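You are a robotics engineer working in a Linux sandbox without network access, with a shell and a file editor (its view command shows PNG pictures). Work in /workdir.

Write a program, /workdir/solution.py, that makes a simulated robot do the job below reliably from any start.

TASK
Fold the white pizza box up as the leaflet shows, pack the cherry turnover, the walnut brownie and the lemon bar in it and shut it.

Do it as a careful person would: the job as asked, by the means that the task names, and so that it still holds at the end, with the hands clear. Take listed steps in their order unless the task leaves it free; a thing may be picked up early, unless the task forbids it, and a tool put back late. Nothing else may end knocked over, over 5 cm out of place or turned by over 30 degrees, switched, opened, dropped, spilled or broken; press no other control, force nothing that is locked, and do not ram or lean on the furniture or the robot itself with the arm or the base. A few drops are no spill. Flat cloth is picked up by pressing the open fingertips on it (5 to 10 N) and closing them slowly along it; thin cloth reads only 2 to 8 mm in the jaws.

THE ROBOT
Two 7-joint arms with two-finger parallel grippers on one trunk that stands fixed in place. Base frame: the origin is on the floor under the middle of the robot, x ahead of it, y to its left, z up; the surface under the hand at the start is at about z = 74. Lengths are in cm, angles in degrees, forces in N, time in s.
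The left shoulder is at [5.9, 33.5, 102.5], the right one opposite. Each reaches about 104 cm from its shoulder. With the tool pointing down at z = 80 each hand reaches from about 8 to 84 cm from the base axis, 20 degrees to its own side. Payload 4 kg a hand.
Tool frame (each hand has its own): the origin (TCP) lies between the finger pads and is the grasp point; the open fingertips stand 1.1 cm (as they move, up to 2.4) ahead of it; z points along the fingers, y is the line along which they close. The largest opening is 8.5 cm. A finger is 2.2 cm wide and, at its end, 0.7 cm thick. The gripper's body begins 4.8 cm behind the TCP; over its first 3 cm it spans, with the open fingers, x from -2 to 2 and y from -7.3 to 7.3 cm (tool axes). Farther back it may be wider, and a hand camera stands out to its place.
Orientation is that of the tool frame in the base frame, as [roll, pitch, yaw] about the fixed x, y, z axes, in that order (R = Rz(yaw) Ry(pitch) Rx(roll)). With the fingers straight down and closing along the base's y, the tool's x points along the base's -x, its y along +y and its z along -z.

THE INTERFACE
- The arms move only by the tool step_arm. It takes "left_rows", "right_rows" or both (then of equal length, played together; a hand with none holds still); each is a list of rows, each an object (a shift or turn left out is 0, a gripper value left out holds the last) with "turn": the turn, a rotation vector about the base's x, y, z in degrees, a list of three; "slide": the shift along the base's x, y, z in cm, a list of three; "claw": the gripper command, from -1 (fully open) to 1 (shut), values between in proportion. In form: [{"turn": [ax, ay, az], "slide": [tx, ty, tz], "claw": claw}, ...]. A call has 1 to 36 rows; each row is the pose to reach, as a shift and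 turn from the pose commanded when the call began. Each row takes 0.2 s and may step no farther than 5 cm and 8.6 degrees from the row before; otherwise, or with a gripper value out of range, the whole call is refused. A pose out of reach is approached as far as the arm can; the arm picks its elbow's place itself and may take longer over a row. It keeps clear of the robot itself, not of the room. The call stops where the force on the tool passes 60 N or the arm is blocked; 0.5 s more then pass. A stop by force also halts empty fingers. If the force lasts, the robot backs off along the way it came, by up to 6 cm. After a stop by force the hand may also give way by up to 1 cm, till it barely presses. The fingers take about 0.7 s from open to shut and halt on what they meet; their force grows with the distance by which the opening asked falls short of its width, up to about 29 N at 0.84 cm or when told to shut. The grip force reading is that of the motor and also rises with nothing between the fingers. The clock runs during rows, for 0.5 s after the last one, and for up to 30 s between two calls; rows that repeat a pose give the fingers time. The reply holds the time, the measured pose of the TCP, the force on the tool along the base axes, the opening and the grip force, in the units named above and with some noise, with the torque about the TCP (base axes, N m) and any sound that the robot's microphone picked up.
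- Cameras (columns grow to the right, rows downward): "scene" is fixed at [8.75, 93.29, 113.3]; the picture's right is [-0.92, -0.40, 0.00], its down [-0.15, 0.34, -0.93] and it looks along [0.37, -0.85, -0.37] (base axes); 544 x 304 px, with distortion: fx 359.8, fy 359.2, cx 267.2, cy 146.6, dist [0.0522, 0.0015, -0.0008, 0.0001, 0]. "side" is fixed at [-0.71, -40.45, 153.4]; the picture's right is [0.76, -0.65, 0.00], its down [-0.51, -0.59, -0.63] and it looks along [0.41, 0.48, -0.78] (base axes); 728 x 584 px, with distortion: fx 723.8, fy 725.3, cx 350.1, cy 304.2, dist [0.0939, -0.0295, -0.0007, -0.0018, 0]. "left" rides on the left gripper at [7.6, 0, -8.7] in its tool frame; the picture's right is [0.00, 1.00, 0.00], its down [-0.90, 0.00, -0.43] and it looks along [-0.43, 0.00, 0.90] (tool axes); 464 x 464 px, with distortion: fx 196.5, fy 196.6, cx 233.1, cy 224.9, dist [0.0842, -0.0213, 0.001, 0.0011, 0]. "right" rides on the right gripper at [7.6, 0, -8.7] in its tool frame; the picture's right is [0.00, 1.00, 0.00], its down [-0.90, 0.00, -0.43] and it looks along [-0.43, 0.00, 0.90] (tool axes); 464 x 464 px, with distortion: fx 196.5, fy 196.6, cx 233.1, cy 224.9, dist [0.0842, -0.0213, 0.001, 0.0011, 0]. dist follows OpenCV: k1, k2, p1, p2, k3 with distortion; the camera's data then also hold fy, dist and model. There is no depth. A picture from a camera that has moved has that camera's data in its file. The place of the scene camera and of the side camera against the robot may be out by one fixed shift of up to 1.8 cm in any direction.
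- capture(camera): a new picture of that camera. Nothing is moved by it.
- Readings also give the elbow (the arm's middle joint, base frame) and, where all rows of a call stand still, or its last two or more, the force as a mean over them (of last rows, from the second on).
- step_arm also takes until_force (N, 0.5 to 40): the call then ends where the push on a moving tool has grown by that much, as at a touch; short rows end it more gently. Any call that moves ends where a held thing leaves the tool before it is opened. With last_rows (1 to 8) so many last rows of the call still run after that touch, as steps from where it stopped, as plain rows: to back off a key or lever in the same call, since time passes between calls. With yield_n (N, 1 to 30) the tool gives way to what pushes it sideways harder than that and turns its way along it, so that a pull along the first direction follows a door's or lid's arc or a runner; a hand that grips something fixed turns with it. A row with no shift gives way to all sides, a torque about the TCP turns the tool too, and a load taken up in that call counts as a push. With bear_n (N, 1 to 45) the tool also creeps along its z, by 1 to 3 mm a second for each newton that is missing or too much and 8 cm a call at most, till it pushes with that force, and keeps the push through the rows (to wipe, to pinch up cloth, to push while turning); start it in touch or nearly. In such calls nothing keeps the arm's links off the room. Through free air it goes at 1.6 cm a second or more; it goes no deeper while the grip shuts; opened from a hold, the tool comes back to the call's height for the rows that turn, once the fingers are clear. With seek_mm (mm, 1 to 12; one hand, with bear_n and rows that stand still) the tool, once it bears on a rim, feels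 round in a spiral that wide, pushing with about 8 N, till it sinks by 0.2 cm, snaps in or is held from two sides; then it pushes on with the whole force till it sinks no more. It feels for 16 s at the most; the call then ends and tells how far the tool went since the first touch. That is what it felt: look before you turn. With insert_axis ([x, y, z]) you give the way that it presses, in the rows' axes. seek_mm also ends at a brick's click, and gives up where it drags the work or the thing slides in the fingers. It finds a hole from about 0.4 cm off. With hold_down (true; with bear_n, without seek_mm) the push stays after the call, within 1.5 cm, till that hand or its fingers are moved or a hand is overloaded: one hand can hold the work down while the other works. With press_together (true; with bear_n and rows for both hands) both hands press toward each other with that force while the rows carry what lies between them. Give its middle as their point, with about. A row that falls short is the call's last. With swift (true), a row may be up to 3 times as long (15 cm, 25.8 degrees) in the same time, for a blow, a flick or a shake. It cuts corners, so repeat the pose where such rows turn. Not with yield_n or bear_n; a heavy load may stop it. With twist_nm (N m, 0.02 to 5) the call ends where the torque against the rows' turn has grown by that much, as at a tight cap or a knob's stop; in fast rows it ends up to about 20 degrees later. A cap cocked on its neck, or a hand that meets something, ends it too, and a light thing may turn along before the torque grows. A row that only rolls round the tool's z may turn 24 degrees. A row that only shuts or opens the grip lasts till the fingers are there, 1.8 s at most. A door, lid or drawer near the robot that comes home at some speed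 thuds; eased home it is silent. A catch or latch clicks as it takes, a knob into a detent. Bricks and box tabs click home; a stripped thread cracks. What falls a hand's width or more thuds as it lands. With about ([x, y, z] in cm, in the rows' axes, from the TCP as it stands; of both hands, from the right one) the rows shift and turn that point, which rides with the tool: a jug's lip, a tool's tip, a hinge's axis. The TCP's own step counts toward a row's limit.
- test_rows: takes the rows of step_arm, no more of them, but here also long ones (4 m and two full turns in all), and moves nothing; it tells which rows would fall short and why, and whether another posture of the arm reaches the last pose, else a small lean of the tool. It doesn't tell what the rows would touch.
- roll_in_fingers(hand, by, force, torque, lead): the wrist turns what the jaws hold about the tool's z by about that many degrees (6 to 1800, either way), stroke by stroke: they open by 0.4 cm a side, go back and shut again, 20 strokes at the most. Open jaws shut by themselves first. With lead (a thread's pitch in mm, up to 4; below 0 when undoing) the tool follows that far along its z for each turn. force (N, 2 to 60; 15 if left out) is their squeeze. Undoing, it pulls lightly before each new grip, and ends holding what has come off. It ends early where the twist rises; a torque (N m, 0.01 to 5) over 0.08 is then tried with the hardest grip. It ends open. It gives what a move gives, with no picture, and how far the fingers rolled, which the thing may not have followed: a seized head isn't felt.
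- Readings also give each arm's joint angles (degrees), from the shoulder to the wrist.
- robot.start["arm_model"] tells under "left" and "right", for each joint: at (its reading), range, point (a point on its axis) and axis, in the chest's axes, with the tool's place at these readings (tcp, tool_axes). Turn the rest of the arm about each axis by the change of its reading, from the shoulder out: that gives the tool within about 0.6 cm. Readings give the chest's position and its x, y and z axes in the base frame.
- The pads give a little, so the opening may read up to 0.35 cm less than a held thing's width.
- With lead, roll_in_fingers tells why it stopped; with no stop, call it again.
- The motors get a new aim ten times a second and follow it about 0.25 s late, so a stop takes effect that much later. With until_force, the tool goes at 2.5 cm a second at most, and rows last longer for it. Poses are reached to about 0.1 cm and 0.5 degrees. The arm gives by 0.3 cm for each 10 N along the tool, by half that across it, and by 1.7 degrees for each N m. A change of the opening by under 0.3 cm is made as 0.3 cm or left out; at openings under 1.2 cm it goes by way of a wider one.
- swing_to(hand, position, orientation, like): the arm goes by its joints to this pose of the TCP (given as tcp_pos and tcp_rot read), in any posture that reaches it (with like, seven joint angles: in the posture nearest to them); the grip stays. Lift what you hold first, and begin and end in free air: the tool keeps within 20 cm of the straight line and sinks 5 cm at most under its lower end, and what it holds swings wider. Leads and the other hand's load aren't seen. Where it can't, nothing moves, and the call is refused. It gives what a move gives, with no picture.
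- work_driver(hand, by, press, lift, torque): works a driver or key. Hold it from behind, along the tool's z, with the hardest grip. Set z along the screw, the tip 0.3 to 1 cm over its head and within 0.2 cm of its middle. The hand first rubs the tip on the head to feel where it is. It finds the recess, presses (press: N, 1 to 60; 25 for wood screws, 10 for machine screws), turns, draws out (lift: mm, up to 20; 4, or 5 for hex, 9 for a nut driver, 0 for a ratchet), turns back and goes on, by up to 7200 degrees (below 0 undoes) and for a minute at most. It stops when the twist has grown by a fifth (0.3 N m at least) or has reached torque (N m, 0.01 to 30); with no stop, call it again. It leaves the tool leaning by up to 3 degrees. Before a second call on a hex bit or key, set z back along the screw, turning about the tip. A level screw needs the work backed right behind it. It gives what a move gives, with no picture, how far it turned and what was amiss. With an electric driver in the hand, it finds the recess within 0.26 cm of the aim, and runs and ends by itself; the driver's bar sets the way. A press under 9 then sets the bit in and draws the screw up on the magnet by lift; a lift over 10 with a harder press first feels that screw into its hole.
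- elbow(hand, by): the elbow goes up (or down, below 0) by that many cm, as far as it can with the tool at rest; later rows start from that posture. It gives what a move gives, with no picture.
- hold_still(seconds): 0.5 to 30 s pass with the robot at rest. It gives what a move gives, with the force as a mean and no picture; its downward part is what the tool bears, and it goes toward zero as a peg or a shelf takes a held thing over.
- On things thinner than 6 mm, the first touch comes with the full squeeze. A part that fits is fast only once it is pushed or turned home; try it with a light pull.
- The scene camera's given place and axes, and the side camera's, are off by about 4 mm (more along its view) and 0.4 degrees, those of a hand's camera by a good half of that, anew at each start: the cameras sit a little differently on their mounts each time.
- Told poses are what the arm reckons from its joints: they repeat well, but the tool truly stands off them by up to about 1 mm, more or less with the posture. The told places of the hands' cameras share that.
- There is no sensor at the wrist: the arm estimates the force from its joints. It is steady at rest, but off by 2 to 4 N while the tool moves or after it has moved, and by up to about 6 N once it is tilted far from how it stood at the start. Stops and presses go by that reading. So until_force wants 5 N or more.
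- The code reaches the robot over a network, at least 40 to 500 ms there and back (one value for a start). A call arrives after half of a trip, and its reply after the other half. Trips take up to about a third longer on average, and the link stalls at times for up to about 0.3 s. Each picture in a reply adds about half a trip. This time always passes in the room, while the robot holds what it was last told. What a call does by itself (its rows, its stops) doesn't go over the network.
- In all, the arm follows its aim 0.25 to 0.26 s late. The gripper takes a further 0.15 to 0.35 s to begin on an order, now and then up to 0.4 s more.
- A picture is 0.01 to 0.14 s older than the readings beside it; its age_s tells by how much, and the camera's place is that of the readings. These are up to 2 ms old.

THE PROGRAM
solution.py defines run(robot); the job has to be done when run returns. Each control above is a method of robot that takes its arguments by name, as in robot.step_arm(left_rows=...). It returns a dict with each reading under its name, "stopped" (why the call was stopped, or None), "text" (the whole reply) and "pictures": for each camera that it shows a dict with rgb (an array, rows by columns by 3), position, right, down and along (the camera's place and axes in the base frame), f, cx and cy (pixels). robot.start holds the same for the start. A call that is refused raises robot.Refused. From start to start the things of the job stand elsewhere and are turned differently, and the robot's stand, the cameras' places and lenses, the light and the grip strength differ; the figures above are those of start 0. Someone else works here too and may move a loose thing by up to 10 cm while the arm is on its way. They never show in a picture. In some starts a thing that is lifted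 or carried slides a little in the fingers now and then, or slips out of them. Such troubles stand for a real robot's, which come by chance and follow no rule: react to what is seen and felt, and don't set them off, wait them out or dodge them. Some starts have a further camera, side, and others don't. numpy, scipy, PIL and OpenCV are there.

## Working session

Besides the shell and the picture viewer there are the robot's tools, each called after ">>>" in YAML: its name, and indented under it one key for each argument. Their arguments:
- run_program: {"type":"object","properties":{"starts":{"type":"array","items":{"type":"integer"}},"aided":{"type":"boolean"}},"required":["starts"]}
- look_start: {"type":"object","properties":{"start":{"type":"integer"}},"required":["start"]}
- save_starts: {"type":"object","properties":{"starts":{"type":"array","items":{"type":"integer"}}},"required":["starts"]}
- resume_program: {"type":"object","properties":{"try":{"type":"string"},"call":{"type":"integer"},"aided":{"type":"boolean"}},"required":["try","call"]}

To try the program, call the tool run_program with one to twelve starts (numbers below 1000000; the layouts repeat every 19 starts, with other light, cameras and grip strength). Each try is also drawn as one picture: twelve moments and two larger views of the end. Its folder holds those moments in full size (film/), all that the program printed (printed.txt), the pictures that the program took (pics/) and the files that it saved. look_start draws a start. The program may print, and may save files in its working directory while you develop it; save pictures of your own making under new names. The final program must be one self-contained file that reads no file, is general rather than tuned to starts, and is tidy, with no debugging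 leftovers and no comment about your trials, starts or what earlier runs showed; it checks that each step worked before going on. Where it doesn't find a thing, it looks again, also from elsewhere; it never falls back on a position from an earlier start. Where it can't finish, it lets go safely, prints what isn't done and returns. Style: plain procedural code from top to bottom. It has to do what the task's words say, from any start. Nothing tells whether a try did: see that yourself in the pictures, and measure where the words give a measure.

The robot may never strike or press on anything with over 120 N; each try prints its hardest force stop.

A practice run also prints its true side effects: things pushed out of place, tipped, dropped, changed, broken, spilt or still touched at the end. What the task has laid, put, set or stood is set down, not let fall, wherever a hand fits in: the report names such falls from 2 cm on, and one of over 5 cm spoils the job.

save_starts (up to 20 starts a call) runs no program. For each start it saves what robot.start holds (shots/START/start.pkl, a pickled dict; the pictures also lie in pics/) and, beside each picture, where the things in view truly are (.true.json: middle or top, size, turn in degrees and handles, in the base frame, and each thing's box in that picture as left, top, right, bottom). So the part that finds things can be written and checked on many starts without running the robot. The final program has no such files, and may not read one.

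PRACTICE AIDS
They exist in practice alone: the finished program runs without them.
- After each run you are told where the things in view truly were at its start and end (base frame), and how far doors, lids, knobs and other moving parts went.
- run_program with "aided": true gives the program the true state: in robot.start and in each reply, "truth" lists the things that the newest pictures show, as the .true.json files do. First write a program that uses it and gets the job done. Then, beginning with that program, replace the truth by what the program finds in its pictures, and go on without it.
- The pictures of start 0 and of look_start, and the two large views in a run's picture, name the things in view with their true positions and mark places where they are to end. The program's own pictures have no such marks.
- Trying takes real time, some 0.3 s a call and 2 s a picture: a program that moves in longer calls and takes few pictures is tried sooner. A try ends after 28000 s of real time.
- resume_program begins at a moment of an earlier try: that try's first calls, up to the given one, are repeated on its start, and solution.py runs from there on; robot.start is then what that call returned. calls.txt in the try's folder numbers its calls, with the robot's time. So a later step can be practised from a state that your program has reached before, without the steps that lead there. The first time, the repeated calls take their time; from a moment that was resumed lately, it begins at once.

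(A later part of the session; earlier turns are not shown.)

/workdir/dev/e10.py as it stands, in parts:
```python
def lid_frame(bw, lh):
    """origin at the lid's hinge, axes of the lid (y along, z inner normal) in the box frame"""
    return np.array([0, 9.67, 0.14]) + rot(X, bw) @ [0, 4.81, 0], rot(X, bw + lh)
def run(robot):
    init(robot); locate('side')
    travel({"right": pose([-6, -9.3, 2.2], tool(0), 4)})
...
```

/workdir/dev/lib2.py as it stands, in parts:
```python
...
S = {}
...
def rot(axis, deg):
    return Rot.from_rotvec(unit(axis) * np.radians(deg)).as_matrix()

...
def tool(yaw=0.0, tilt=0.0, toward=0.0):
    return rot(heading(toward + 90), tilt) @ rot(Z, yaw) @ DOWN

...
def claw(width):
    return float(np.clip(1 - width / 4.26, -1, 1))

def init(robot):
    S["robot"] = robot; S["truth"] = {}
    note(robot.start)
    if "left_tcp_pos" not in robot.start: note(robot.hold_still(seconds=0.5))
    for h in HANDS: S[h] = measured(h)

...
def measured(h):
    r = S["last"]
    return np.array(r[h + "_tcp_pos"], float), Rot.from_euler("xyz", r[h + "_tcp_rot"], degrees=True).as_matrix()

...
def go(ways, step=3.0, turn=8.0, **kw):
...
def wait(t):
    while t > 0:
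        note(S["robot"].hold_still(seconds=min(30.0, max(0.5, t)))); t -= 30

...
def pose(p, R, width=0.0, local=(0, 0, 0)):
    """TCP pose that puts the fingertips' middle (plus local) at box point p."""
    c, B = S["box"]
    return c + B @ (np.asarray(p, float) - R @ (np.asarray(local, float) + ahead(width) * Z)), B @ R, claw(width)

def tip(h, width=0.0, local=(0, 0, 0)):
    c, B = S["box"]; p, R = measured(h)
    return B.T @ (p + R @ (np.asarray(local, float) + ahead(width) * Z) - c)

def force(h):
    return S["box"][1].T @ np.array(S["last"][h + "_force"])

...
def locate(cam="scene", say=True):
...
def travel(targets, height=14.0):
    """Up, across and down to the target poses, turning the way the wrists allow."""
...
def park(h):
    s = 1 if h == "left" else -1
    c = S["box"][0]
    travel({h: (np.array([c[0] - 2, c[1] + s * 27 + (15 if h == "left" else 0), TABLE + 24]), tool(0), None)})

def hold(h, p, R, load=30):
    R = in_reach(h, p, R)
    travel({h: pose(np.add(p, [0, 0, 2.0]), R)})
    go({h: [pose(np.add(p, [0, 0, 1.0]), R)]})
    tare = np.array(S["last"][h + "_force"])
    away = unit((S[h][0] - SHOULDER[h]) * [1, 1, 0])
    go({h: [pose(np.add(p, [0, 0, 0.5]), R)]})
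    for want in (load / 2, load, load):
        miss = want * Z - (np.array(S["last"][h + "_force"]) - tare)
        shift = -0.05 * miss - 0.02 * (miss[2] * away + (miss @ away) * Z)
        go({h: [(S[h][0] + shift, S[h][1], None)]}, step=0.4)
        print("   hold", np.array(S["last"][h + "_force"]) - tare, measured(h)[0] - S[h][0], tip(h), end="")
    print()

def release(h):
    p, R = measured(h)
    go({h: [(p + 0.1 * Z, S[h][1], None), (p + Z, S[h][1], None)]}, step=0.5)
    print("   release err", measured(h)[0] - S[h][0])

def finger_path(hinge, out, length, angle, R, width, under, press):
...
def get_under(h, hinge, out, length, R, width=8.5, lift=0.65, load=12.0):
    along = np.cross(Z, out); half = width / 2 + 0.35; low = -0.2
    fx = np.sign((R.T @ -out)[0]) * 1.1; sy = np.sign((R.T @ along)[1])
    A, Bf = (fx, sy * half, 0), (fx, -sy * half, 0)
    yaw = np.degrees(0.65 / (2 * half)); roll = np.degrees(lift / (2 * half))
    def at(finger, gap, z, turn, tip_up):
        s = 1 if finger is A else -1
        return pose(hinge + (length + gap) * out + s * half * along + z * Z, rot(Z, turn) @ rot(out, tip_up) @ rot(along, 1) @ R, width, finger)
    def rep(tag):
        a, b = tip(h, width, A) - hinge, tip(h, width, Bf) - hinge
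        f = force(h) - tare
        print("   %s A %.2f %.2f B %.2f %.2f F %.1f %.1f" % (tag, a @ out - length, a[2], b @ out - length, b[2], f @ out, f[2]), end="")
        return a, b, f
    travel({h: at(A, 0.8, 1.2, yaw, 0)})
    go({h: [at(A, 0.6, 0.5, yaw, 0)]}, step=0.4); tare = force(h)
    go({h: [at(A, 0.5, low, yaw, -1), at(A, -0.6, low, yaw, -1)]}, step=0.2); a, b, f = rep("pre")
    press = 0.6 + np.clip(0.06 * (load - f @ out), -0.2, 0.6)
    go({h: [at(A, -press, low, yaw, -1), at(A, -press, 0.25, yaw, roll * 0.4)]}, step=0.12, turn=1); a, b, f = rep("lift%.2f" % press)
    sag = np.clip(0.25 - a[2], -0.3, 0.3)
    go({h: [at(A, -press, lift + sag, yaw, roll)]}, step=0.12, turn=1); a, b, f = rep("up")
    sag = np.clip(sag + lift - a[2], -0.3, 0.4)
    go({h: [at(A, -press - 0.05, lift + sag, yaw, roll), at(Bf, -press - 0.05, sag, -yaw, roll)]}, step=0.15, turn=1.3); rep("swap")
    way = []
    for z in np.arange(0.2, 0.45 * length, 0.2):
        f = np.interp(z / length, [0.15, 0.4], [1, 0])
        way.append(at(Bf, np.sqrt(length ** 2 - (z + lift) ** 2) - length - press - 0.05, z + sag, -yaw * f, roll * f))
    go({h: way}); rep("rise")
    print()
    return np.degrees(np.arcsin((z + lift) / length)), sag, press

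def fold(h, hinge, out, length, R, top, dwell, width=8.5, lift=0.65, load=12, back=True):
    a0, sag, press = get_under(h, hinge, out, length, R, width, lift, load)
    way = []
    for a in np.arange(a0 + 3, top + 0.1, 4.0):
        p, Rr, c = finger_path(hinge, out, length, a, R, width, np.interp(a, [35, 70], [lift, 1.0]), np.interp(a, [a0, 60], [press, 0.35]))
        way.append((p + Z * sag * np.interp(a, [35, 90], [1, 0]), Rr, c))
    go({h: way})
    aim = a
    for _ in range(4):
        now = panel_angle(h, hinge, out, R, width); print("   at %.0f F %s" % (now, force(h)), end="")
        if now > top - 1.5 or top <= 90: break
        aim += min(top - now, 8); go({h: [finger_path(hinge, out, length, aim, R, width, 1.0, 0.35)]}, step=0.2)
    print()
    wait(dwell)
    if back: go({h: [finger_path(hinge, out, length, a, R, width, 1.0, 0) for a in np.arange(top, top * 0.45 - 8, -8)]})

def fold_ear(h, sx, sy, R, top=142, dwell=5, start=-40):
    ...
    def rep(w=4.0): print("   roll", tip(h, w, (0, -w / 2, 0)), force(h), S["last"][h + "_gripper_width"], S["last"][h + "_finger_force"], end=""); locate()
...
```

View /workdir/runs/024_start16/film.png

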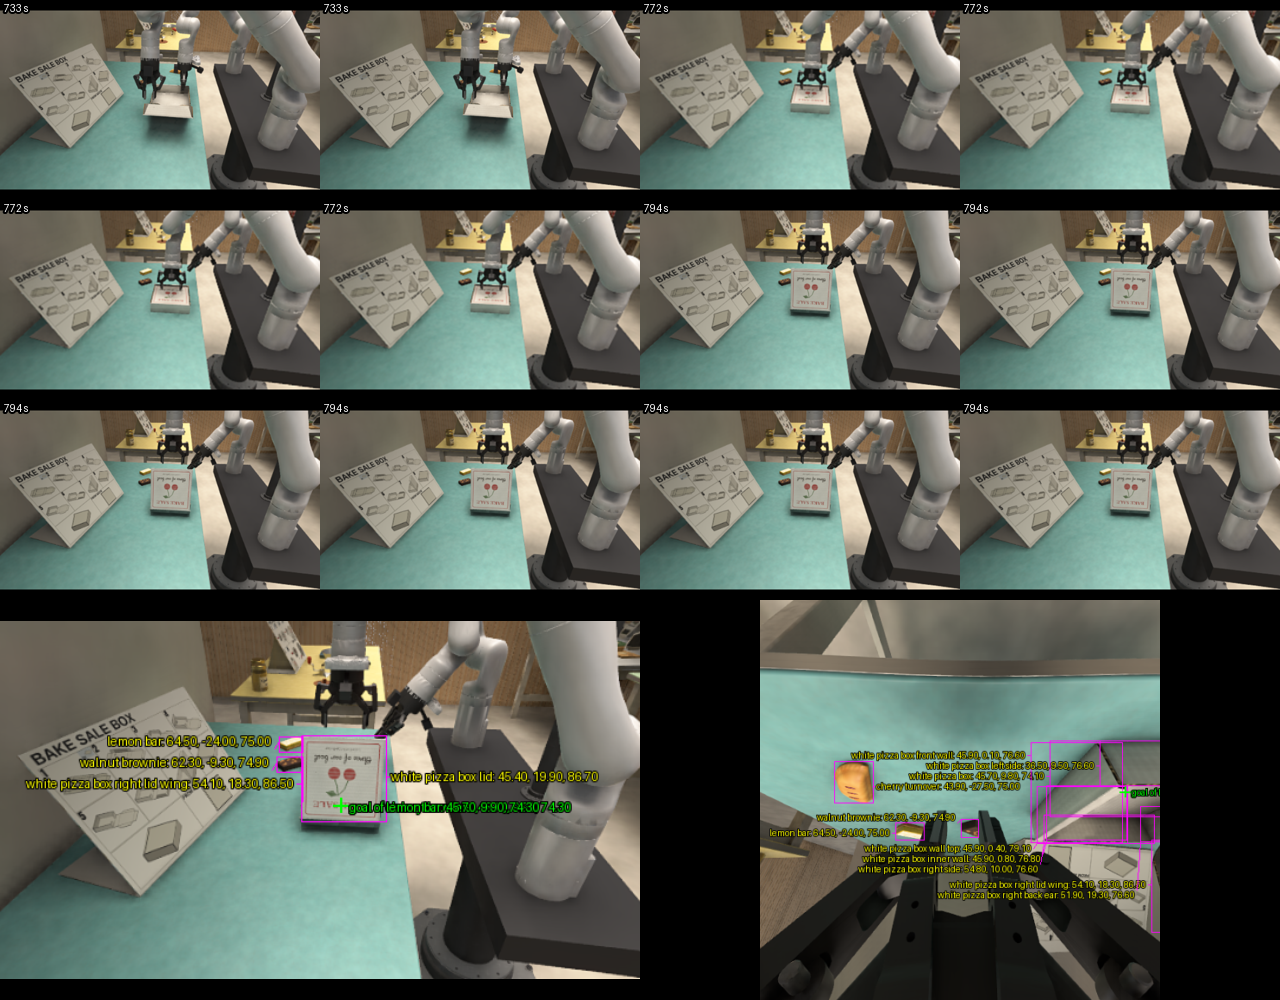

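```bash
cd /workdir; cat runs/024_start16/printed.txt; tail -50 runs/024_start16/calls.txt; ls runs/024_start16/pics | tail -30
```

```text
   box [45.6, 10.2, 74.2] 1.0 0 FW=90 IW=103 LBE=96 LFE=90 LS=89 LF=102 RBE=96 RLW=90 RS=89 WT=77 t=735
   box [45.6, 10.2, 74.2] 1.0 0 FW=90 IW=105 LBE=96 LFE=90 LS=89 LF=102 RBE=96 RLW=90 RS=89 WT=75 t=741
   box [45.6, 10.2, 74.1] 0.6 0 BW=91 FW=90 IW=105 LBE=96 LFE=90 LLW=96 LS=89 L=56 LF=102 RBE=96 RLW=90 RS=89 WT=75 t=758
   box [45.6, 10.1, 74.1] 0.6 0 BW=91 FW=90 IW=105 LBE=96 LFE=90 LLW=97 LS=89 L=56 LF=102 RBE=96 RLW=90 RS=89 WT=74 t=760
STOP None ['right hand out of reach, approached as far as the arm can: row 8 (row 8: joint 4 at its end (1 is at the shoulder); short by 2.6 cm and 0.0 degrees)']
   box [45.6, 10.0, 74.1] 0.6 0 BW=91 FW=90 IW=105 LBE=96 LFE=90 LLW=94 LS=89 L=56 LF=102 RBE=96 RLW=90 RS=89 WT=74 t=764
[-0.71 -0.59 -3.3 ]   box [45.7, 9.9, 74.1] 1.1 0 BW=91 FW=90 IW=105 LBE=96 LFE=90 LLW=94 LS=89 L=71 LF=102 RBE=96 RLW=90 RS=89 WT=74 t=766
[-0.59  0.81 -1.  ]   box [45.6, 9.9, 74.1] 1.1 0 BW=91 FW=90 IW=105 LBE=96 LFE=90 LLW=94 LS=89 L=80 LF=102 RBE=96 RLW=90 RS=89 WT=74 t=767
[-1.79  0.63 -2.4 ]   box [45.7, 9.9, 74.1] 1.1 0 BW=91 FW=90 IW=105 LBE=96 LFE=90 LLW=94 LS=89 L=89 LF=102 RBE=96 RLW=90 RS=89 WT=74 t=769
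[ 1.28 -1.32 -1.3 ]   box [45.7, 9.9, 74.1] 1.1 0 BW=91 FW=90 IW=105 LBE=96 LFE=90 LLW=94 LS=89 L=90 LF=102 RBE=96 RLW=90 RS=89 WT=74 t=770
[-1.49  0.83 -1.5 ]   box [45.7, 9.9, 74.1] 1.1 0 BW=91 FW=90 IW=105 LBE=96 LFE=90 LLW=94 LS=90 L=91 LF=102 RBE=96 RLW=90 RS=90 WT=74 t=772
[-1.97  1.73  5.  ]   box [45.7, 9.9, 74.1] 1.1 0 BW=91 FW=90 IW=105 LBE=96 LFE=90 LLW=94 LS=90 L=92 LF=102 RBE=96 RLW=90 RS=90 WT=74 t=773
   box [45.7, 9.8, 74.1] 1.1 0 BW=89 FW=90 IW=105 LBE=96 LFE=90 LLW=94 LS=90 L=87 LF=102 RBE=96 RLW=90 RS=90 WT=74 t=776
   box [45.7, 9.8, 74.1] 2.0 0 BW=89 FW=90 IW=105 LBE=96 LFE=90 LLW=94 LS=90 L=54 LF=102 RBE=90 RLW=90 RS=90 WT=74 t=782
   box [45.7, 9.8, 74.1] 2.0 0 BW=89 FW=90 IW=105 LBE=89 LFE=90 LLW=94 LS=90 L=54 LF=102 RBE=90 RLW=90 RS=90 WT=74 t=793
245 685.0 s step_arm
246 689.6 s step_arm
247 690.9 s step_arm
248 693.5 s step_arm
249 693.7 s capture
250 696.8 s step_arm
251 697.0 s capture
252 700.0 s step_arm
253 700.2 s capture
254 703.2 s step_arm
255 703.4 s capture
256 707.2 s step_arm
257 707.4 s capture
258 728.2 s hold_still
259 731.1 s step_arm
260 731.3 s capture
261 732.7 s step_arm
262 732.9 s capture
263 735.0 s step_arm
264 735.2 s capture
265 737.0 s step_arm
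266 739.4 s step_arm
267 741.3 s step_arm
268 741.5 s capture
269 749.2 s step_arm
270 753.9 s step_arm
271 758.4 s step_arm
272 758.6 s capture
273 760.4 s step_arm
274 760.5 s capture
275 764.3 s step_arm
276 764.5 s capture
277 766.3 s step_arm
278 766.5 s capture
279 767.9 s step_arm
280 768.0 s capture
281 769.4 s step_arm
282 769.6 s capture
283 770.8 s step_arm
284 771.0 s capture
285 772.2 s step_arm
286 772.3 s capture
287 773.7 s step_arm
288 773.9 s capture
289 776.7 s step_arm
290 776.9 s capture
291 782.9 s step_arm
292 783.0 s capture
293 793.8 s hold_still
294 794.0 s capture
314_side.json
314_side.png
318_side.json
318_side.png
322_side.json
322_side.png
324_side.json
324_side.png
326_side.json
326_side.png
328_side.json
328_side.png
330_side.json
330_side.png
332_side.json
332_side.png
334_side.json
334_side.png
337_side.json
337_side.png
339_side.json
339_side.png
341_side.json
341_side.png
343_side.json
343_side.png
345_scene.json
345_scene.png
```

```bash
cd /workdir; for r in 018 019 020 021 022 023; do d=$(ls -d runs/${r}_*); echo "== $d"; cut -c1-220 $d/printed.txt | grep -v "^   hold\|pre A" | tail -12; tail -1 $d/calls.txt; done
```

```text
== runs/018_start16
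1.09 6.6
   box [45.7, 10.6, 74.2] 0.0 0 FW=90 IW=121 LBE=78 LFE=90 LS=88 RBE=78 RS=88 WT=54 t=343
[ 6.93 -9.42  5.6 ] [-0.2  0.   5.9] [ 0.9 -1.8  0.6] 1.04 88.0   box [45.7, 10.7, 74.2] 0.0 0 FW=90 IW=120 LBE=78 LFE=90 LS=88 RBE=78 RS=88 WT=56 t=346
[ 6.93 -9.5   5.56] [ 0.2 -0.5 10.3] [ 1.4 -1.7  0.6] 1.01 88.0   box [45.7, 10.7, 74.2] 0.0 0 FW=90 IW=119 LBE=78 LFE=90 LS=88 RBE=78 RS=88 WT=59 t=347
[ 6.97 -9.5   5.48] [ 1.4  0.2 15.6] [ 1.5 -1.8  0.5] 0.92 88.1   box [45.7, 10.7, 74.2] 0.0 0 FW=90 IW=115 LBE=78 LFE=90 LS=88 RBE=78 RS=88 WT=64 t=349
[ 6.94 -9.51  5.42] [ 2.2  1.6 19. ] [ 1.5 -2.   0.7] 0.92 88.3   box [45.7, 10.7, 74.2] 0.0 0 FW=90 IW=110 LBE=78 LFE=90 LS=88 RBE=78 RS=88 WT=70 t=350
[ 6.93 -9.51  5.36] [ 1.8  2.8 25.2] [ 1.6 -2.2  0.7] 0.95 88.7   box [45.7, 10.7, 74.2] 0.0 0 FW=90 IW=102 LBE=78 LFE=90 LS=89 RBE=78 RS=89 WT=79 t=352
   >> heard: click, click
[ 6.93 -9.53  5.34] [ 1.9  3.6 30. ] [ 2.3 -1.7  0.7] 0.95 88.8   box [45.7, 10.7, 74.2] 0.0 0 FW=90 IW=100 LBE=78 LFE=90 LS=89 RBE=78 RS=89 WT=80 t=354
[ 6.93 -9.55  5.33] [ 1.1  4.9 36.1] [ 2.6 -2.1  0.7] 0.95 88.8   box [45.7, 10.7, 74.3] 0.0 1 FW=90 IW=100 LBE=78 LFE=90 LS=89 RBE=78 RS=89 WT=80 t=355
   box [45.7, 10.7, 74.1] 0.0 0 FW=90 IW=100 LBE=78 LFE=90 LS=89 RBE=78 RS=89 WT=80 t=358
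[ 0.18 -9.33  2.27] [ 0.1 -0.8  0.5] 4.96   box [45.7, 10.7, 74.1] 0.0 0 FW=90 IW=100 LBE=78 LFE=90 LS=89 RBE=78 RS=89 WT=78 t=360
141 361.2 s capture
== runs/019_start16
   box [45.7, 10.6, 74.2] 0.0 0 FW=90 IW=101 LBE=78 LFE=90 LS=89 RBE=78 RS=89 WT=78 t=422
   at 155 F [ 2.8 -0.4  2.8]
   box [45.6, 10.7, 74.2] 1.1 0 FW=90 IW=101 LBE=78 LFE=90 LS=89 RBE=78 RLW=92 RS=89 WT=78 t=474
   release err [-0.08 -0.15 -0.3 ]
   box [45.6, 10.6, 74.1] 1.1 0 FW=90 IW=101 LBE=78 LFE=90 LS=89 RBE=78 RLW=92 RS=89 WT=78 t=483
   at 170 F [-0.92 -1.18  1.5 ]
   box [45.6, 10.4, 74.2] 1.1 0 FW=90 IW=101 LBE=78 LFE=90 LS=89 LF=102 RBE=78 RLW=92 RS=89 WT=78 t=536
   release err [-0.08 -0.21 -0.28]
   box [45.6, 10.3, 74.2] 1.1 0 FW=90 IW=102 LBE=78 LFE=90 LS=89 LF=102 RBE=78 RLW=92 RS=89 WT=78 t=543
   at 88 F [ 0.17 -1.5  -2.4 ]
   box [45.6, 10.3, 74.2] 1.1 0 FW=90 IW=103 LBE=78 LFE=90 LS=89 L=10 LF=102 RBE=78 RLW=92 RS=89 WT=78 t=570
   box [45.6, 10.3, 74.2] 1.1 0 FW=90 IW=103 LBE=78 LFE=90 LS=89 L=10 LF=102 RBE=78 RLW=92 RS=89 WT=78 t=573
218 573.7 s capture
== runs/020_start16
   box [45.6, 10.3, 74.2] 1.1 0 IW=101 LBE=78 LS=89 LF=102 RBE=78 RFE=90 RLW=92 RS=89 WT=78 t=560
   at 148 F [-14.24  -1.72  10.3 ]   at 154 F [-14.51  -0.51   8.7 ]
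   box [45.7, 10.3, 74.2] 0.6 0 IW=101 LBE=78 LLW=95 LS=89 LF=102 RBE=78 RFE=90 RLW=92 RS=89 WT=78 t=613
   release err [0.01 0.02 0.02]
   box [45.6, 10.3, 74.2] 0.6 0 FW=90 IW=102 LBE=78 LFE=90 LLW=95 LS=89 LF=102 RBE=78 RFE=90 RLW=92 RS=89 WT=78 t=621
   at 39 F [-0.34  6.4  -2.4 ]
   box [45.7, 10.0, 74.1] 0.6 0 FW=90 IW=103 LBE=78 LFE=90 LLW=94 LS=89 L=31 LF=102 RBE=78 RFE=90 RLW=92 RS=89 WT=78 t=651
[-0.1  0.2 -3.3]   box [45.7, 10.3, 74.1] 0.6 0 FW=90 IW=103 LBE=78 LFE=90 LLW=94 LS=89 L=46 LF=102 RBE=78 RFE=90 RLW=92 RS=89 WT=78 t=653
[ 0.08 -1.7  -4.9 ]   box [45.7, 10.3, 74.3] 0.6 1 FW=90 IW=103 LBE=78 LFE=90 LLW=94 LS=89 L=58 LF=102 RBE=78 RFE=90 RLW=92 RS=89 WT=78 t=655
[ 0.11  1.3  -4.6 ]   box [45.7, 10.3, 74.3] 0.6 1 FW=90 IW=103 LBE=78 LFE=90 LLW=94 LS=89 L=74 LF=102 RBE=78 RFE=90 RLW=92 RS=89 WT=78 t=657
[-0.29  1.4  -5.2 ]   box [45.7, 10.3, 74.2] 0.6 0 FW=90 IW=103 LBE=78 LFE=90 LLW=94 LS=89 L=27 LF=102 RBE=78 RFE=90 RLW=92 RS=89 WT=78 t=659
   box [45.7, 10.3, 74.2] 0.6 0 FW=90 IW=103 LBE=78 LFE=90 LLW=94 LS=89 L=27 LF=102 RBE=78 RFE=90 RLW=92 RS=89 WT=78 t=662
252 662.7 s capture
== runs/021_start16
   box [45.6, 10.2, 74.1] 0.6 0 IW=101 LBE=78 LLW=95 LS=89 LF=102 RBE=78 RLW=92 RS=89 WT=78 t=615
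   box [45.6, 10.2, 74.2] 0.6 0 FW=90 IW=102 LBE=78 LLW=95 LS=89 LF=102 RBE=78 RLW=92 RS=89 WT=78 t=621
0.28
   box [45.6, 10.2, 74.1] 0.6 0 FW=90 IW=102 LBE=78 LLW=94 LS=89 LF=102 RBE=78 RLW=90 RS=89 WT=78 t=629
[ 2.5  10.08 -4.9 ] [-3.79 -8.66  4.  ]
   box [45.9, 10.3, 75.1] 0.0 4 BW=51 FW=90 IW=106 LBE=81 LLW=94 LS=88 L=51 LF=102 RBE=86 RLW=90 RS=88 WT=74 t=636
   box [45.9, 10.3, 75.0] 0.0 4 BW=52 FW=90 IW=106 LBE=86 LLW=94 LS=88 L=50 LF=102 RBE=86 RLW=90 RS=88 WT=74 t=636
   box [45.9, 10.3, 74.7] -0.6 3 BW=26 FW=90 IW=106 LBE=81 LLW=94 LS=89 L=39 LF=102 RBE=81 RLW=89 RS=89 WT=74 t=660
   box [45.7, 10.1, 74.3] 0.0 1 BW=21 FW=90 IW=106 LBE=79 LLW=94 LS=89 L=27 LF=102 RBE=79 RLW=89 RS=89 WT=74 t=662
   box [45.7, 10.1, 74.3] 0.6 1 BW=21 FW=90 IW=106 LBE=79 LLW=94 LS=89 L=27 LF=102 RBE=79 RLW=89 RS=89 WT=74 t=664
246 664.1 s capture
== runs/022_start16
   ear [-0.04 -0.07  0.09] [-1.79  0.62 -4.5 ]
   ear [-0.01 -0.06  0.1 ] [ 0.71  0.59 -2.8 ]
   box [45.6, 10.2, 74.2] 0.6 0 FW=90 IW=103 LBE=96 LLW=94 LS=89 LF=102 RBE=96 RLW=92 RS=89 WT=78 t=672
0.28
   box [45.6, 10.1, 74.1] 0.6 0 FW=90 IW=103 LBE=96 LLW=94 LS=89 LF=102 RBE=96 RLW=90 RS=89 WT=77 t=693
[ 2.04  4.48 -3.7 ] [-2.84 -3.77  0.7 ]   box [45.6, 10.1, 74.4] 0.6 1 BW=14 FW=90 IW=103 LBE=96 LLW=94 LS=89 L=8 LF=102 RBE=96 RLW=90 RS=89 WT=77 t=696
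[ 1.12  2.29 -3.2 ] [-2.73 -3.17  0.3 ]   box [45.6, 10.1, 74.3] 0.6 1 BW=38 FW=90 IW=103 LBE=96 LLW=94 LS=89 L=6 LF=102 RBE=96 RLW=90 RS=89 WT=77 t=700
[ 1.63  3.48 -3.1 ] [-2.93 -2.97  0.3 ]   box [45.6, 10.1, 74.2] 0.6 0 BW=63 FW=90 IW=103 LBE=96 LLW=94 LS=89 L=4 LF=102 RBE=96 RLW=90 RS=89 WT=77 t=703
[ 2.11  1.38 -3.  ] [-2.83 -2.77  0.7 ]   box [45.6, 10.1, 74.2] 0.6 0 BW=86 FW=90 IW=103 LBE=96 LLW=94 LS=89 L=3 LF=102 RBE=96 RLW=90 RS=89 WT=77 t=707
   box [45.6, 10.2, 74.1] 0.6 0 BW=55 FW=90 IW=103 LBE=96 LLW=94 LS=89 LF=102 RBE=96 RLW=90 RS=89 WT=77 t=731
   box [45.6, 10.2, 74.2] 0.6 0 BW=34 FW=90 IW=103 LBE=96 LLW=94 LS=89 LF=102 RBE=96 RLW=90 RS=89 WT=77 t=732
   box [45.6, 10.2, 74.2] 0.6 0 BW=34 FW=90 IW=103 LBE=96 LLW=94 LS=89 LF=102 RBE=96 RLW=90 RS=89 WT=77 t=735
264 735.2 s capture
== runs/023_start16
[-1.3  0.3 -3.1]   box [45.9, -15.4, 74.1] 0.0 0 BW=91 FW=90 IW=104 LBE=96 LFE=90 LLW=94 LS=89 L=61 LF=102 RBE=96 RLW=90 RS=89 WT=75 t=764
STOP None ['left hand out of reach, approached as far as the arm can: row 2 (row 2: the arm would meet the other arm; short by 0.4 cm and 0.0 degrees)']
[-1.2  0.3 -3. ]   box [45.9, -15.4, 74.1] 0.0 0 BW=91 FW=90 IW=104 LBE=96 LFE=90 LLW=94 LS=89 L=61 LF=102 RBE=96 RLW=90 RS=89 WT=75 t=765
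STOP None ['left hand out of reach, approached as far as the arm can: row 2 (row 2: the arm would meet the other arm; short by 0.4 cm and 0.0 degrees)']
[-1.2  0.1 -3. ]   box [45.9, -15.4, 74.1] 0.0 0 BW=91 FW=90 IW=104 LBE=96 LFE=90 LLW=94 LS=89 L=61 LF=102 RBE=96 RLW=90 RS=89 WT=75 t=767
STOP None ['left hand out of reach, approached as far as the arm can: row 2 (row 2: the arm would meet the other arm; short by 0.4 cm and 0.0 degrees)']
[-1.1  0.1 -3. ]   box [45.9, -15.4, 74.1] 0.0 0 BW=91 FW=90 IW=104 LBE=96 LFE=90 LLW=94 LS=89 L=61 LF=102 RBE=96 RLW=90 RS=89 WT=75 t=768
STOP None ['left hand out of reach, approached as far as the arm can: row 2 (row 2: the arm would meet the other arm; short by 0.4 cm and 0.0 degrees)']
   box [45.9, -15.4, 74.1] 0.0 0 BW=91 FW=90 IW=104 LBE=96 LFE=90 LLW=94 LS=89 L=61 LF=102 RBE=96 RLW=90 RS=89 WT=75 t=769
STOP None ['left hand out of reach, approached as far as the arm can: row 1 (row 1: the arm would meet the other arm; short by 0.5 cm and 0.0 degrees)']
   box [45.9, -15.4, 74.1] 0.0 0 BW=91 FW=90 IW=104 LBE=96 LFE=90 LLW=94 LS=89 L=61 LF=102 RBE=96 RLW=90 RS=89 WT=75 t=771
   box [45.9, -15.4, 74.1] 0.0 0 BW=91 FW=90 IW=104 LBE=96 LFE=90 LLW=94 LS=89 L=61 LF=102 RBE=96 RLW=90 RS=89 WT=75 t=782
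295 782.2 s capture
```

```bash
cd /workdir
cat > dev/e12.py <<'EOF'
WING_TOP, FLAP_TOP = 142, 153
def run(robot):
    init(robot); locate("side")
    h="left"; go({h:[(S[h][0]+np.array([0,20,8]),S[h][1],None)]})
    park("left")
    travel({"right": pose([0, -9.3, 2.2], tool(0), 4)})
    go({"right": [pose([0, -9.3, 2.2], tool(0), 0.85)] * 4}); locate('side')
    fold_ear("left",1,1,tool(270),165,10,50); fold_ear("left",-1,1,tool(270),165,10,50); locate('side')
    go({"left":[pose([0,15,12],tool(270))]}); park("left")
    go({"right": [pose([0, -9.3, 2.2], tool(0), 4)] * 3})
    hold("right", [4.5, 20, 0], tool(0, 15, -110), 35); locate()
    fold("left", np.array([-8.7, 25.0, 0]), -X, 4.12, tool(0), WING_TOP, 25, lift=0.6); locate()
    release("right"); park("left")
    hold("right", [-4.5, 20, 0], tool(0, 15, -110), 35); locate()
    fold("left", np.array([8.7, 25.0, 0]), X, 4.12, tool(180), WING_TOP, 25, lift=0.6); locate()
    release("right"); park("left")
    hold("right", [0, 18, 0], tool(0, 15, -110), 35); locate()
    fold("left", np.array([0, 32.8, 0]), Y, 3.9, tool(270), FLAP_TOP, 25, lift=0.6); locate()
    release("right"); park("left"); park("right"); locate("side"); locate()
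EOF
cat dev/lib2.py dev/e12.py > solution.py
```

```text
(no output)
```

>>> resume_program:
  try: "018_start16"
  call: 141
  aided: true

```text
start 16: the program ran to its end; ended at 658 s after 86 calls; force stops 0; side effects: none; picture: runs/025_start16/film.png
truly, at the start (base frame, cm): white pizza box middle [44.9, 13.5, 74.1], turned 0.0 degrees; cherry turnover middle [43.9, -27.5, 75.0], turned 160.0 degrees; white pizza box inside top [44.9, 13.7, 74.3], turned 0.0 degrees; walnut brownie middle [62.3, -9.3, 74.9], turned 40.0 degrees; lemon bar middle [64.5, -24.0, 75.0], turned -130.0 degrees; white pizza box left side middle [33.4, 13.5, 74.1], turned to 0.0 degrees (shut 90.0, open 0.0); white pizza box back wall middle [44.9, 25.6, 74.1], turned to -0.0 degrees (shut 90.0, open 0.0); white pizza box front wall middle [45.0, 1.5, 74.1], turned to -0.0 degrees (shut 90.0, open 0.0); white pizza box right side middle [56.5, 13.6, 74.1], turned to 0.0 degrees (shut 90.0, open 0.0); white pizza box left back ear middle [33.3, 25.5, 74.1], turned to 0.0 degrees (shut 90.0, open 0.0); white pizza box wall top middle [45.0, -1.3, 74.1], turned to -0.0 degrees (shut 90.0, open 0.0); white pizza box left front ear middle [33.5, 1.2, 74.1], turned to -0.0 degrees (shut 90.0, open 0.0); white pizza box right back ear middle [56.4, 25.6, 74.1], turned to 0.0 degrees (shut 90.0, open 0.0); white pizza box right front ear middle [56.6, 1.4, 74.1], turned to -0.0 degrees (shut 90.0, open 0.0); white pizza box inner wall middle [45.1, -4.0, 74.1], turned to 0.0 degrees (shut 90.0, open 0.0); white pizza box lid middle [44.8, 37.2, 74.1], turned to 0.0 degrees (shut 90.0, open 0.0)
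truly, at the end (base frame, cm): white pizza box middle [45.5, 10.2, 74.2], turned 0.0 degrees; cherry turnover middle [43.9, -27.5, 75.0], turned 160.0 degrees; white pizza box inside top [45.5, 10.4, 74.3], turned 0.0 degrees; walnut brownie middle [62.3, -9.3, 74.9], turned 40.0 degrees; lemon bar middle [64.5, -24.0, 75.0], turned -130.0 degrees; white pizza box lid flap middle [45.8, 42.9, 76.1], turned to 90.5 degrees (shut 90.0, open 0.0); white pizza box wall top middle [45.4, 0.8, 79.0], turned to 77.6 degrees (shut 90.0, open 0.0); white pizza box front wall middle [45.4, 0.5, 76.6], turned to 89.5 degrees (shut 90.0, open 0.0); white pizza box inner wall middle [45.4, 1.2, 76.7], turned to 101.3 degrees (shut 90.0, open 0.0); white pizza box right front ear middle [51.7, 0.8, 76.6], turned to 89.6 degrees (shut 90.0, open 0.0); white pizza box lid middle [45.7, 33.8, 74.1], turned to 0.0 degrees (shut 90.0, open 0.0); white pizza box right lid wing middle [54.6, 34.1, 76.0], turned to 83.9 degrees (shut 90.0, open 0.0); white pizza box left lid wing middle [35.1, 34.2, 74.2], turned to 0.4 degrees (shut 90.0, open 0.0); white pizza box left side middle [36.3, 10.3, 76.6], turned to 88.6 degrees (shut 90.0, open 0.0); white pizza box right side middle [54.7, 10.1, 76.6], turned to 88.6 degrees (shut 90.0, open 0.0); white pizza box back wall middle [45.6, 22.3, 74.1], turned to -0.0 degrees (shut 90.0, open 0.0)
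truly, parts that move: white pizza box left side turns from 90 (shut) to 0 (open) degrees: 0 at the start, 0 to 88.8 on the way, 88.6 at the end; white pizza box back wall turns from 90 (shut) to 0 (open) degrees: -0 at the start, -0.1 to -0 on the way, -0 at the end; white pizza box front wall turns from 90 (shut) to 0 (open) degrees: -0 at the start, -0 to 89.6 on the way, 89.5 at the end; white pizza box right side turns from 90 (shut) to 0 (open) degrees: 0 at the start, 0 to 88.8 on the way, 88.6 at the end; white pizza box left back ear turns from 90 (shut) to 0 (open) degrees: 0 at the start, 0 to 160.2 on the way, 95.5 at the end; white pizza box wall top turns from 90 (shut) to 0 (open) degrees: -0 at the start, -0 to 78.4 on the way, 77.6 at the end; white pizza box left front ear turns from 90 (shut) to 0 (open) degrees: -0 at the start, -0 to 89.6 on the way, 89.6 at the end; white pizza box right back ear turns from 90 (shut) to 0 (open) degrees: 0 at the start, 0 to 158.5 on the way, 94.4 at the end
78 LFE=90 LS=89 RBE=78 RFE=90 RS=89 WT=78 t=373
   ear [ 0.01 -0.01 -0.02] [-2.5  1.  -3.3]
   ear [0.05 0.03 0.02] [-0.1  3.  -2.4]
   box [45.7, 10.6, 74.1] 0.0 0 FW=90 IW=101 LBE=96 LFE=90 LS=89 RBE=95 RFE=90 RS=89 WT=78 t=423
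   hold [1.  0.7 8.1] [0.17 0.2  0.68] [ 4.52 19.91  0.43]   hold [ 1.2  1.5 20.4] [0.4  0.55 1.98] [ 4.51 19.9   0.41]   hold [ 0.2 -0.4 27.6] [0.51 0.71 2.63] [ 4.51 19.9   0.38]
   box [45.7, 10.6, 74.2] 0.0 0 FW=90 IW=101 LBE=96 LFE=90 LS=89 RBE=95 RFE=90 RS=89 WT=78 t=446
   pre A -0.22 -0.12 B 0.38 -0.02 F 8.0 4.4   lift0.84 A -0.26 0.18 B 0.30 0.01 F 12.0 0.8   up A -0.33 0.59 B 0.23 0.04 F 9.3 1.0   swap A 0.13 0.65 B -0.35 0.04 F 7.2 -1.5   rise A -1.74 1.90 B -1.76 1.88 F -1.1 -1.4
   at 146 F [ 2.5  1.  -2.3]
   box [45.6, 10.6, 74.2] -1.1 0 FW=90 IW=101 LBE=96 LFE=90 LS=89 RBE=94 RFE=90 RS=89 WT=78 t=496
   release err [-0.07 -0.11 -0.24]
   hold [ 1.4  1.  10.3] [0.12 0.17 0.61] [-4.45 19.89  0.39]   hold [ 0.8 -0.2 22.5] [0.28 0.52 1.79] [-4.46 19.89  0.37]   hold [ 0.2 -0.4 28.6] [0.36 0.74 2.4 ] [-4.45 19.9   0.36]
   box [45.6, 10.5, 74.2] -1.1 0 FW=90 IW=101 LBE=96 LFE=90 LS=89 RBE=94 RFE=90 RS=89 WT=78 t=510
   pre A -0.17 -0.01 B 0.44 0.09 F 5.8 -0.6   lift0.97 A -0.36 0.34 B 0.20 0.08 F 9.8 -2.7   up A -0.42 0.61 B 0.14 -0.00 F 8.8 0.1   swap A 0.21 0.65 B -0.32 0.02 F 9.3 -3.7   rise A -1.05 1.93 B -0.96 1.85 F 8.9 -1.3
   at 136 F [ 0.02 -1.    3.4 ]   at 144 F [ 0.91 -0.58  2.2 ]
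   box [45.6, 10.6, 74.2] -0.6 0 FW=90 IW=101 LBE=96 LFE=90 LS=89 RBE=94 RFE=90 RLW=84 RS=89 WT=78 t=565
   release err [-0.09 -0.11 -0.25]
   hold [ 0.1 -0.7 10.5] [0.16 0.15 0.62] [-0.01 17.87  0.38]   hold [ 0.5  0.6 22.4] [0.41 0.55 1.82] [-0.01 17.87  0.36]   hold [ 1.2  1.3 28.5] [0.52 0.74 2.45] [-0.   17.89  0.38]
   box [45.6, 10.5, 74.1] -0.6 0 FW=90 IW=101 LBE=96 LFE=90 LS=89 RBE=94 RFE=90 RLW=84 RS=89 WT=78 t=583
   pre A 0.01 -0.01 B 0.60 0.15 F 9.6 0.8   lift0.74 A -0.16 0.29 B 0.40 0.06 F 6.4 -2.2   up A -0.16 0.55 B 0.40 0.02 F 8.5 -2.7   swap A 0.27 0.59 B -0.15 0.03 F 6.2 -1.4   rise A -0.77 1.79 B -0.74 1.76 F 11.8 -0.9
   at 152 F [-0.41  0.9  -1.7 ]
   box [45.6, 10.3, 74.2] -0.6 0 FW=90 IW=101 LBE=96 LFE=90 LS=89 LF=90 RBE=94 RFE=90 RLW=84 RS=89 WT=78 t=639
   release err [ 0.   -0.12 -0.18]
   box [45.5, 10.2, 74.2] -0.6 0 FW=90 IW=101 LBE=96 LFE=90 LS=89 LF=90 RBE=94 RFE=90 RLW=84 RS=89 WT=78 t=657
   box [45.5, 10.2, 74.2] -0.6 0 FW=90 IW=101 LBE=96 LFE=90 LS=89 LF=90 RBE=94 RFE=90 RLW=84 RS=89 WT=78 t=657
```

```bash
cd /workdir; python3 - <<'EOF'
s=open('dev/lib2.py').read()
s=s.replace('''    go({h: way}); rep("rise")
    print()
    return np.degrees(np.arcsin((z + lift) / length)), sag, press
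''','''    go({h: way}); a, b, f = rep("rise")
    held = (measured(h)[0] - S[h][0]) @ S["box"][1] @ out
    print(" held %.2f" % held)
    if held < 0.3: return None
    return np.degrees(np.arcsin((z + lift) / length)), sag, press
''')
s=s.replace('''    a0, sag, press = get_under(h, hinge, out, length, R, width, lift, load)
''','''    for attempt in range(4):
        got = get_under(h, hinge, out, length, R, width, lift, load + 2 * attempt)
        if got: break
        locate()
    a0, sag, press = got
''')
s=s.replace("for want in (load / 2, load, load):","for want in (load / 2, load, load, load):")
s+='''
def lid_frame(bw, lh):
    """origin at the lid's hinge, axes of the lid (y along, z inner normal) in the box frame"""
    return np.array([0, 9.67, 0.14]) + rot(X, bw) @ [0, 4.81, 0], rot(X, bw + lh)
'''
open('dev/lib2.py','w').write(s)
EOF
cat > dev/e13.py <<'EOF'
def run(robot):
    init(robot); locate("side")
    hold("right", [4.5, 20, 0], tool(0, 15, -110), 40); locate()
    fold("left", np.array([-8.7, 25.0, 0]), -X, 4.12, tool(0), 145, 25, lift=0.6, load=14); locate()
    release("right"); park("left")
    G=tool(0,35,180); P=np.array([-5.5,-9.3,3.2])
    travel({"right": pose(P-4*G[:,2],G,3)})
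    go({"right":[pose(P,G,3)]},step=1,turn=4); go({"right":[pose(P,G,0)]*3}); locate("side"); box=S["box"]
    def look(): locate("side"); S["box"]=box
    h="left"; G2=tool(90,40,90)
    def wing(bw, w=0, back=0):
        o, A = lid_frame(bw, 0)
        return pose(o + A @ (np.array([8.62, 7.0, 1.6]) - back * G2[:, 2]), A @ G2, w)
    travel({h: wing(0, 3, 6)})
    go({h: [wing(0, 3)]}); go({h: [wing(0, 0)] * 3}); print(S["last"]["left_gripper_width"]); look()
    go({h: [wing(a) for a in np.arange(2, 89, 2)]}); print(force(h), force("right"),end=""); look()
    wait(20)
    go({h: [wing(a) for a in np.arange(85, 54, -3)]}); look()
    go({h: [wing(55, 3)] * 3}); look()
    go({h: [wing(55, 3, 8)]}); look()
    R=tool(270); H=np.array([0,9.67,0])
    travel({h: finger_path(H, Y, 23.27, 33, R, 8.5, 2.5, -3)}, height=26)
    go({h:[finger_path(H, Y, 23.27, a, R, 8.5, 2.5, 0) for a in np.arange(33,90,3)]}); look()
    def at(y,z): return pose([0,y,z],R,8.5,(-1.1,0,0))
    def edge(a, r=15.8):
        a = np.radians(a)
        return at(9.67 - r * np.sin(a) + 0.14 * np.cos(a), 4.95 + r * np.cos(a) + 0.14 * np.sin(a))
    go({h: [edge(a) for a in np.arange(3, 58, 3)]}); look()
    go({"right": [S["right"] + (claw(2.5),)] * 3}); look()
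    go({"right": [pose(P-5*G[:,2],G,2.5),pose(P-7*G[:,2]-12*Y,G,2.5)]}); look()
    for a0 in (57,72,81):
        go({h: [edge(a) for a in np.arange(a0+3, a0+(16 if a0<60 else 10), 3)]}); print(force(h),end=""); look()
    for dz in (0.5,1.0,1.5):
        p,Rr,c=edge(90); go({h:[(p-dz*Z,Rr,c)]},step=0.2); print(force(h),end=""); look()
    wait(10)
    go({h:[(p+dz*Z,Rr,c)]},step=0.2); look()
    go({h:[(p+14*Z,Rr,c)]},step=0.5); look(); wait(10); locate("scene")
EOF
cat dev/lib2.py dev/e13.py > solution.py; tail -1 runs/025_start16/calls.txt
```

```text
227 657.5 s capture
```

>>> resume_program:
  try: "025_start16"
  call: 227
  aided: true

```text
start 16: the program crashed; ended at 731 s after 42 calls; force stops 0; side effects: pie box lid is still touched; picture: runs/026_start16/film.png
truly, at the start (base frame, cm): white pizza box middle [44.9, 13.5, 74.1], turned 0.0 degrees; cherry turnover middle [43.9, -27.5, 75.0], turned 160.0 degrees; white pizza box inside top [44.9, 13.7, 74.3], turned 0.0 degrees; walnut brownie middle [62.3, -9.3, 74.9], turned 40.0 degrees; lemon bar middle [64.5, -24.0, 75.0], turned -130.0 degrees; white pizza box left side middle [33.4, 13.5, 74.1], turned to 0.0 degrees (shut 90.0, open 0.0); white pizza box back wall middle [44.9, 25.6, 74.1], turned to -0.0 degrees (shut 90.0, open 0.0); white pizza box front wall middle [45.0, 1.5, 74.1], turned to -0.0 degrees (shut 90.0, open 0.0); white pizza box right side middle [56.5, 13.6, 74.1], turned to 0.0 degrees (shut 90.0, open 0.0); white pizza box left back ear middle [33.3, 25.5, 74.1], turned to 0.0 degrees (shut 90.0, open 0.0); white pizza box wall top middle [45.0, -1.3, 74.1], turned to -0.0 degrees (shut 90.0, open 0.0); white pizza box left front ear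 middle [33.5, 1.2, 74.1], turned to -0.0 degrees (shut 90.0, open 0.0); white pizza box right back ear middle [56.4, 25.6, 74.1], turned to 0.0 degrees (shut 90.0, open 0.0); white pizza box right front ear middle [56.6, 1.4, 74.1], turned to -0.0 degrees (shut 90.0, open 0.0); white pizza box inner wall middle [45.1, -4.0, 74.1], turned to 0.0 degrees (shut 90.0, open 0.0); white pizza box lid middle [44.8, 37.2, 74.1], turned to 0.0 degrees (shut 90.0, open 0.0)
truly, at the end (base frame, cm): white pizza box middle [48.1, 9.9, 74.1], turned -5.0 degrees; cherry turnover middle [43.9, -27.5, 75.0], turned 160.0 degrees; white pizza box inside top [48.1, 10.1, 74.3], turned -5.0 degrees; walnut brownie middle [62.3, -9.3, 74.9], turned 40.0 degrees; lemon bar middle [64.5, -24.0, 75.0], turned -130.0 degrees; white pizza box left lid wing middle [39.5, 34.7, 74.1], turned to 0.0 degrees (shut 90.0, open 0.0); white pizza box lid middle [50.0, 33.5, 74.1], turned to 0.0 degrees (shut 90.0, open 0.0); white pizza box back wall middle [49.1, 22.0, 74.1], turned to -0.0 degrees (shut 90.0, open 0.0); white pizza box right lid wing middle [58.9, 33.1, 76.0], turned to 83.9 degrees (shut 90.0, open 0.0); white pizza box right back ear middle [55.3, 18.5, 76.6], turned to 94.3 degrees (shut 90.0, open 0.0); white pizza box left back ear middle [42.3, 19.5, 76.6], turned to 95.4 degrees (shut 90.0, open 0.0); white pizza box lid flap middle [50.7, 42.6, 76.1], turned to 90.4 degrees (shut 90.0, open 0.0); white pizza box right side middle [57.3, 9.2, 76.6], turned to 88.6 degrees (shut 90.0, open 0.0); white pizza box left side middle [38.9, 10.7, 76.6], turned to 88.6 degrees (shut 90.0, open 0.0); white pizza box inner wall middle [47.4, 1.0, 76.7], turned to 101.4 degrees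 (shut 90.0, open 0.0); white pizza box wall top middle [47.4, 0.6, 79.0], turned to 77.5 degrees (shut 90.0, open 0.0)
truly, parts that move: white pizza box left side turns from 90 (shut) to 0 (open) degrees: 0 at the start, 0 to 88.8 on the way, 88.6 at the end; white pizza box back wall turns from 90 (shut) to 0 (open) degrees: -0 at the start, -0.1 to -0 on the way, -0 at the end; white pizza box front wall turns from 90 (shut) to 0 (open) degrees: -0 at the start, -0 to 89.6 on the way, 89.5 at the end; white pizza box right side turns from 90 (shut) to 0 (open) degrees: 0 at the start, 0 to 88.8 on the way, 88.6 at the end; white pizza box left back ear turns from 90 (shut) to 0 (open) degrees: 0 at the start, 0 to 160.2 on the way, 95.4 at the end; white pizza box wall top turns from 90 (shut) to 0 (open) degrees: -0 at the start, -0 to 78.4 on the way, 77.5 at the end; white pizza box left front ear turns from 90 (shut) to 0 (open) degrees: -0 at the start, -0 to 89.6 on the way, 89.6 at the end; white pizza box right back ear turns from 90 (shut) to 0 (open) degrees: 0 at the start, 0 to 158.5 on the way, 94.3 at the end
 0.42]   hold [ 0.5  0.6 22.5] [0.51 0.64 2.41] [ 4.45 19.96  0.38]   hold [ 1.1  0.4 30.8] [0.66 0.88 3.25] [ 4.44 19.96  0.37]STOP stopped in row 2 (right hand): the arm was blocked; the commanded pose is now the measured one []
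   hold [-0.3 -0.3  1.5] [0. 0. 0.] [ 4.48 20.01  0.5 ]
   box [45.5, 10.2, 74.2] -0.6 0 FW=90 IW=101 LBE=95 LFE=90 LS=89 LF=90 RBE=94 RFE=90 RLW=84 RS=89 WT=78 t=670
   pre A -0.23 -0.12 B 0.35 -0.01 F 5.0 6.9   lift1.14 A -0.90 0.18 B -0.31 0.02 F 3.6 -1.4   up A -1.20 0.66 B -0.58 0.05 F 0.6 1.4   swap A -0.51 0.64 B -1.14 0.06 F 2.8 0.1   rise A -1.99 1.78 B -1.96 1.75 F 0.3 -1.4 held -0.02
   box [46.0, 10.2, 74.1] -1.7 0 FW=90 IW=101 LBE=95 LFE=90 LS=89 LF=90 RBE=94 RFE=90 RLW=84 RS=89 WT=78 t=685
   pre A -0.18 -0.13 B 0.43 -0.01 F 8.5 4.8   lift1.05 A -0.85 0.22 B -0.21 0.03 F 3.7 0.1   up A -1.06 0.62 B -0.42 0.03 F 1.4 -0.7   swap A -0.36 0.66 B -0.98 0.07 F 3.8 0.1   rise A -1.91 1.82 B -1.91 1.82 F 1.2 0.0 held -0.03
   box [46.4, 10.1, 74.1] -2.9 0 FW=90 IW=101 LBE=95 LFE=90 LS=89 LF=90 RBE=94 RFE=90 RLW=84 RS=89 WT=78 t=700
   pre A -0.18 -0.12 B 0.39 0.01 F 6.0 5.6STOP stopped in row 8 (left hand): the held thing left the tool; the commanded pose is now the measured one []
   lift1.20 A -1.12 0.25 B -0.46 0.02 F 2.8 -1.6   up A -1.26 0.62 B -0.64 0.07 F -2.2 0.5   swap A -0.62 0.62 B -1.25 0.04 F -1.0 -0.3   rise A -1.99 1.78 B -2.02 1.76 F -1.4 -3.0 held 0.02
   box [47.4, 10.0, 74.1] -3.4 0 FW=90 IW=101 LBE=95 LFE=90 LS=89 LF=90 RBE=94 RFE=90 RLW=84 RS=89 WT=78 t=716
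   pre A -0.30 -0.14 B 0.34 -0.01 F 3.9 5.8   lift1.20 A -1.25 0.31 B -0.60 0.05 F -0.9 4.3   up A -1.26 0.59 B -0.62 0.03 F -0.3 2.5   swap A -0.52 0.61 B -1.16 0.03 F 1.5 4.0   rise A -2.07 1.71 B -2.08 1.69 F -0.2 -0.1 held -0.05
   box [48.1, 9.9, 74.1] -4.6 0 FW=90 IW=101 LBE=95 LFE=90 LS=89 LF=90 RBE=94 RFE=90 RLW=84 RS=89 WT=78 t=730
Traceback (most recent call last):
  File "solution.py", line 277, in run
    fold("left", np.array([-8.7, 25.0, 0]), -X, 4.12, tool(0), 145, 25, lift=0.6, load=14); locate()
    ~~~~^^^^^^^^^^^^^^^^^^^^^^^^^^^^^^^^^^^^^^^^^^^^^^^^^^^^^^^^^^^^^^^^^^^^^^^^^^^^^^^^^^
  File "solution.py", line 210, in fold
    a0, sag, press = got
    ^^^^^^^^^^^^^^
TypeError: cannot unpack non-iterable NoneType object
```

```bash
cd /workdir
python3 - <<'EOF'
s=open('dev/lib2.py').read()
s=s.replace('''        go({h: [(S[h][0] + shift, S[h][1], None)]}, step=0.4)
        print("   hold", np.array(S["last"][h + "_force"]) - tare, measured(h)[0] - S[h][0], tip(h), end="")
    print()
''','''        shift *= min(1.0, max(0.0, 3.0 - np.linalg.norm(measured(h)[0] - S[h][0])) / np.linalg.norm(shift))
        go({h: [(S[h][0] + shift, S[h][1], None)]}, step=0.4)
    print("   hold", np.array(S["last"][h + "_force"]) - tare, measured(h)[0] - S[h][0], tip(h))
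''')
open('dev/lib2.py','w').write(s)
s=open('dev/e13.py').read()
s=s.replace('hold("right", [4.5, 20, 0], tool(0, 15, -110), 40)','hold("right", [2.5, 24.5, 0], tool(-180, 20, -70), 40)').replace("load=14","load=11")
s=s.replace('''release("right"); park("left")''','''release("right"); park("left"); park("right")''')
open('dev/e13.py','w').write(s)
EOF
cat dev/lib2.py dev/e13.py > solution.py
```

```text
(no output)
```

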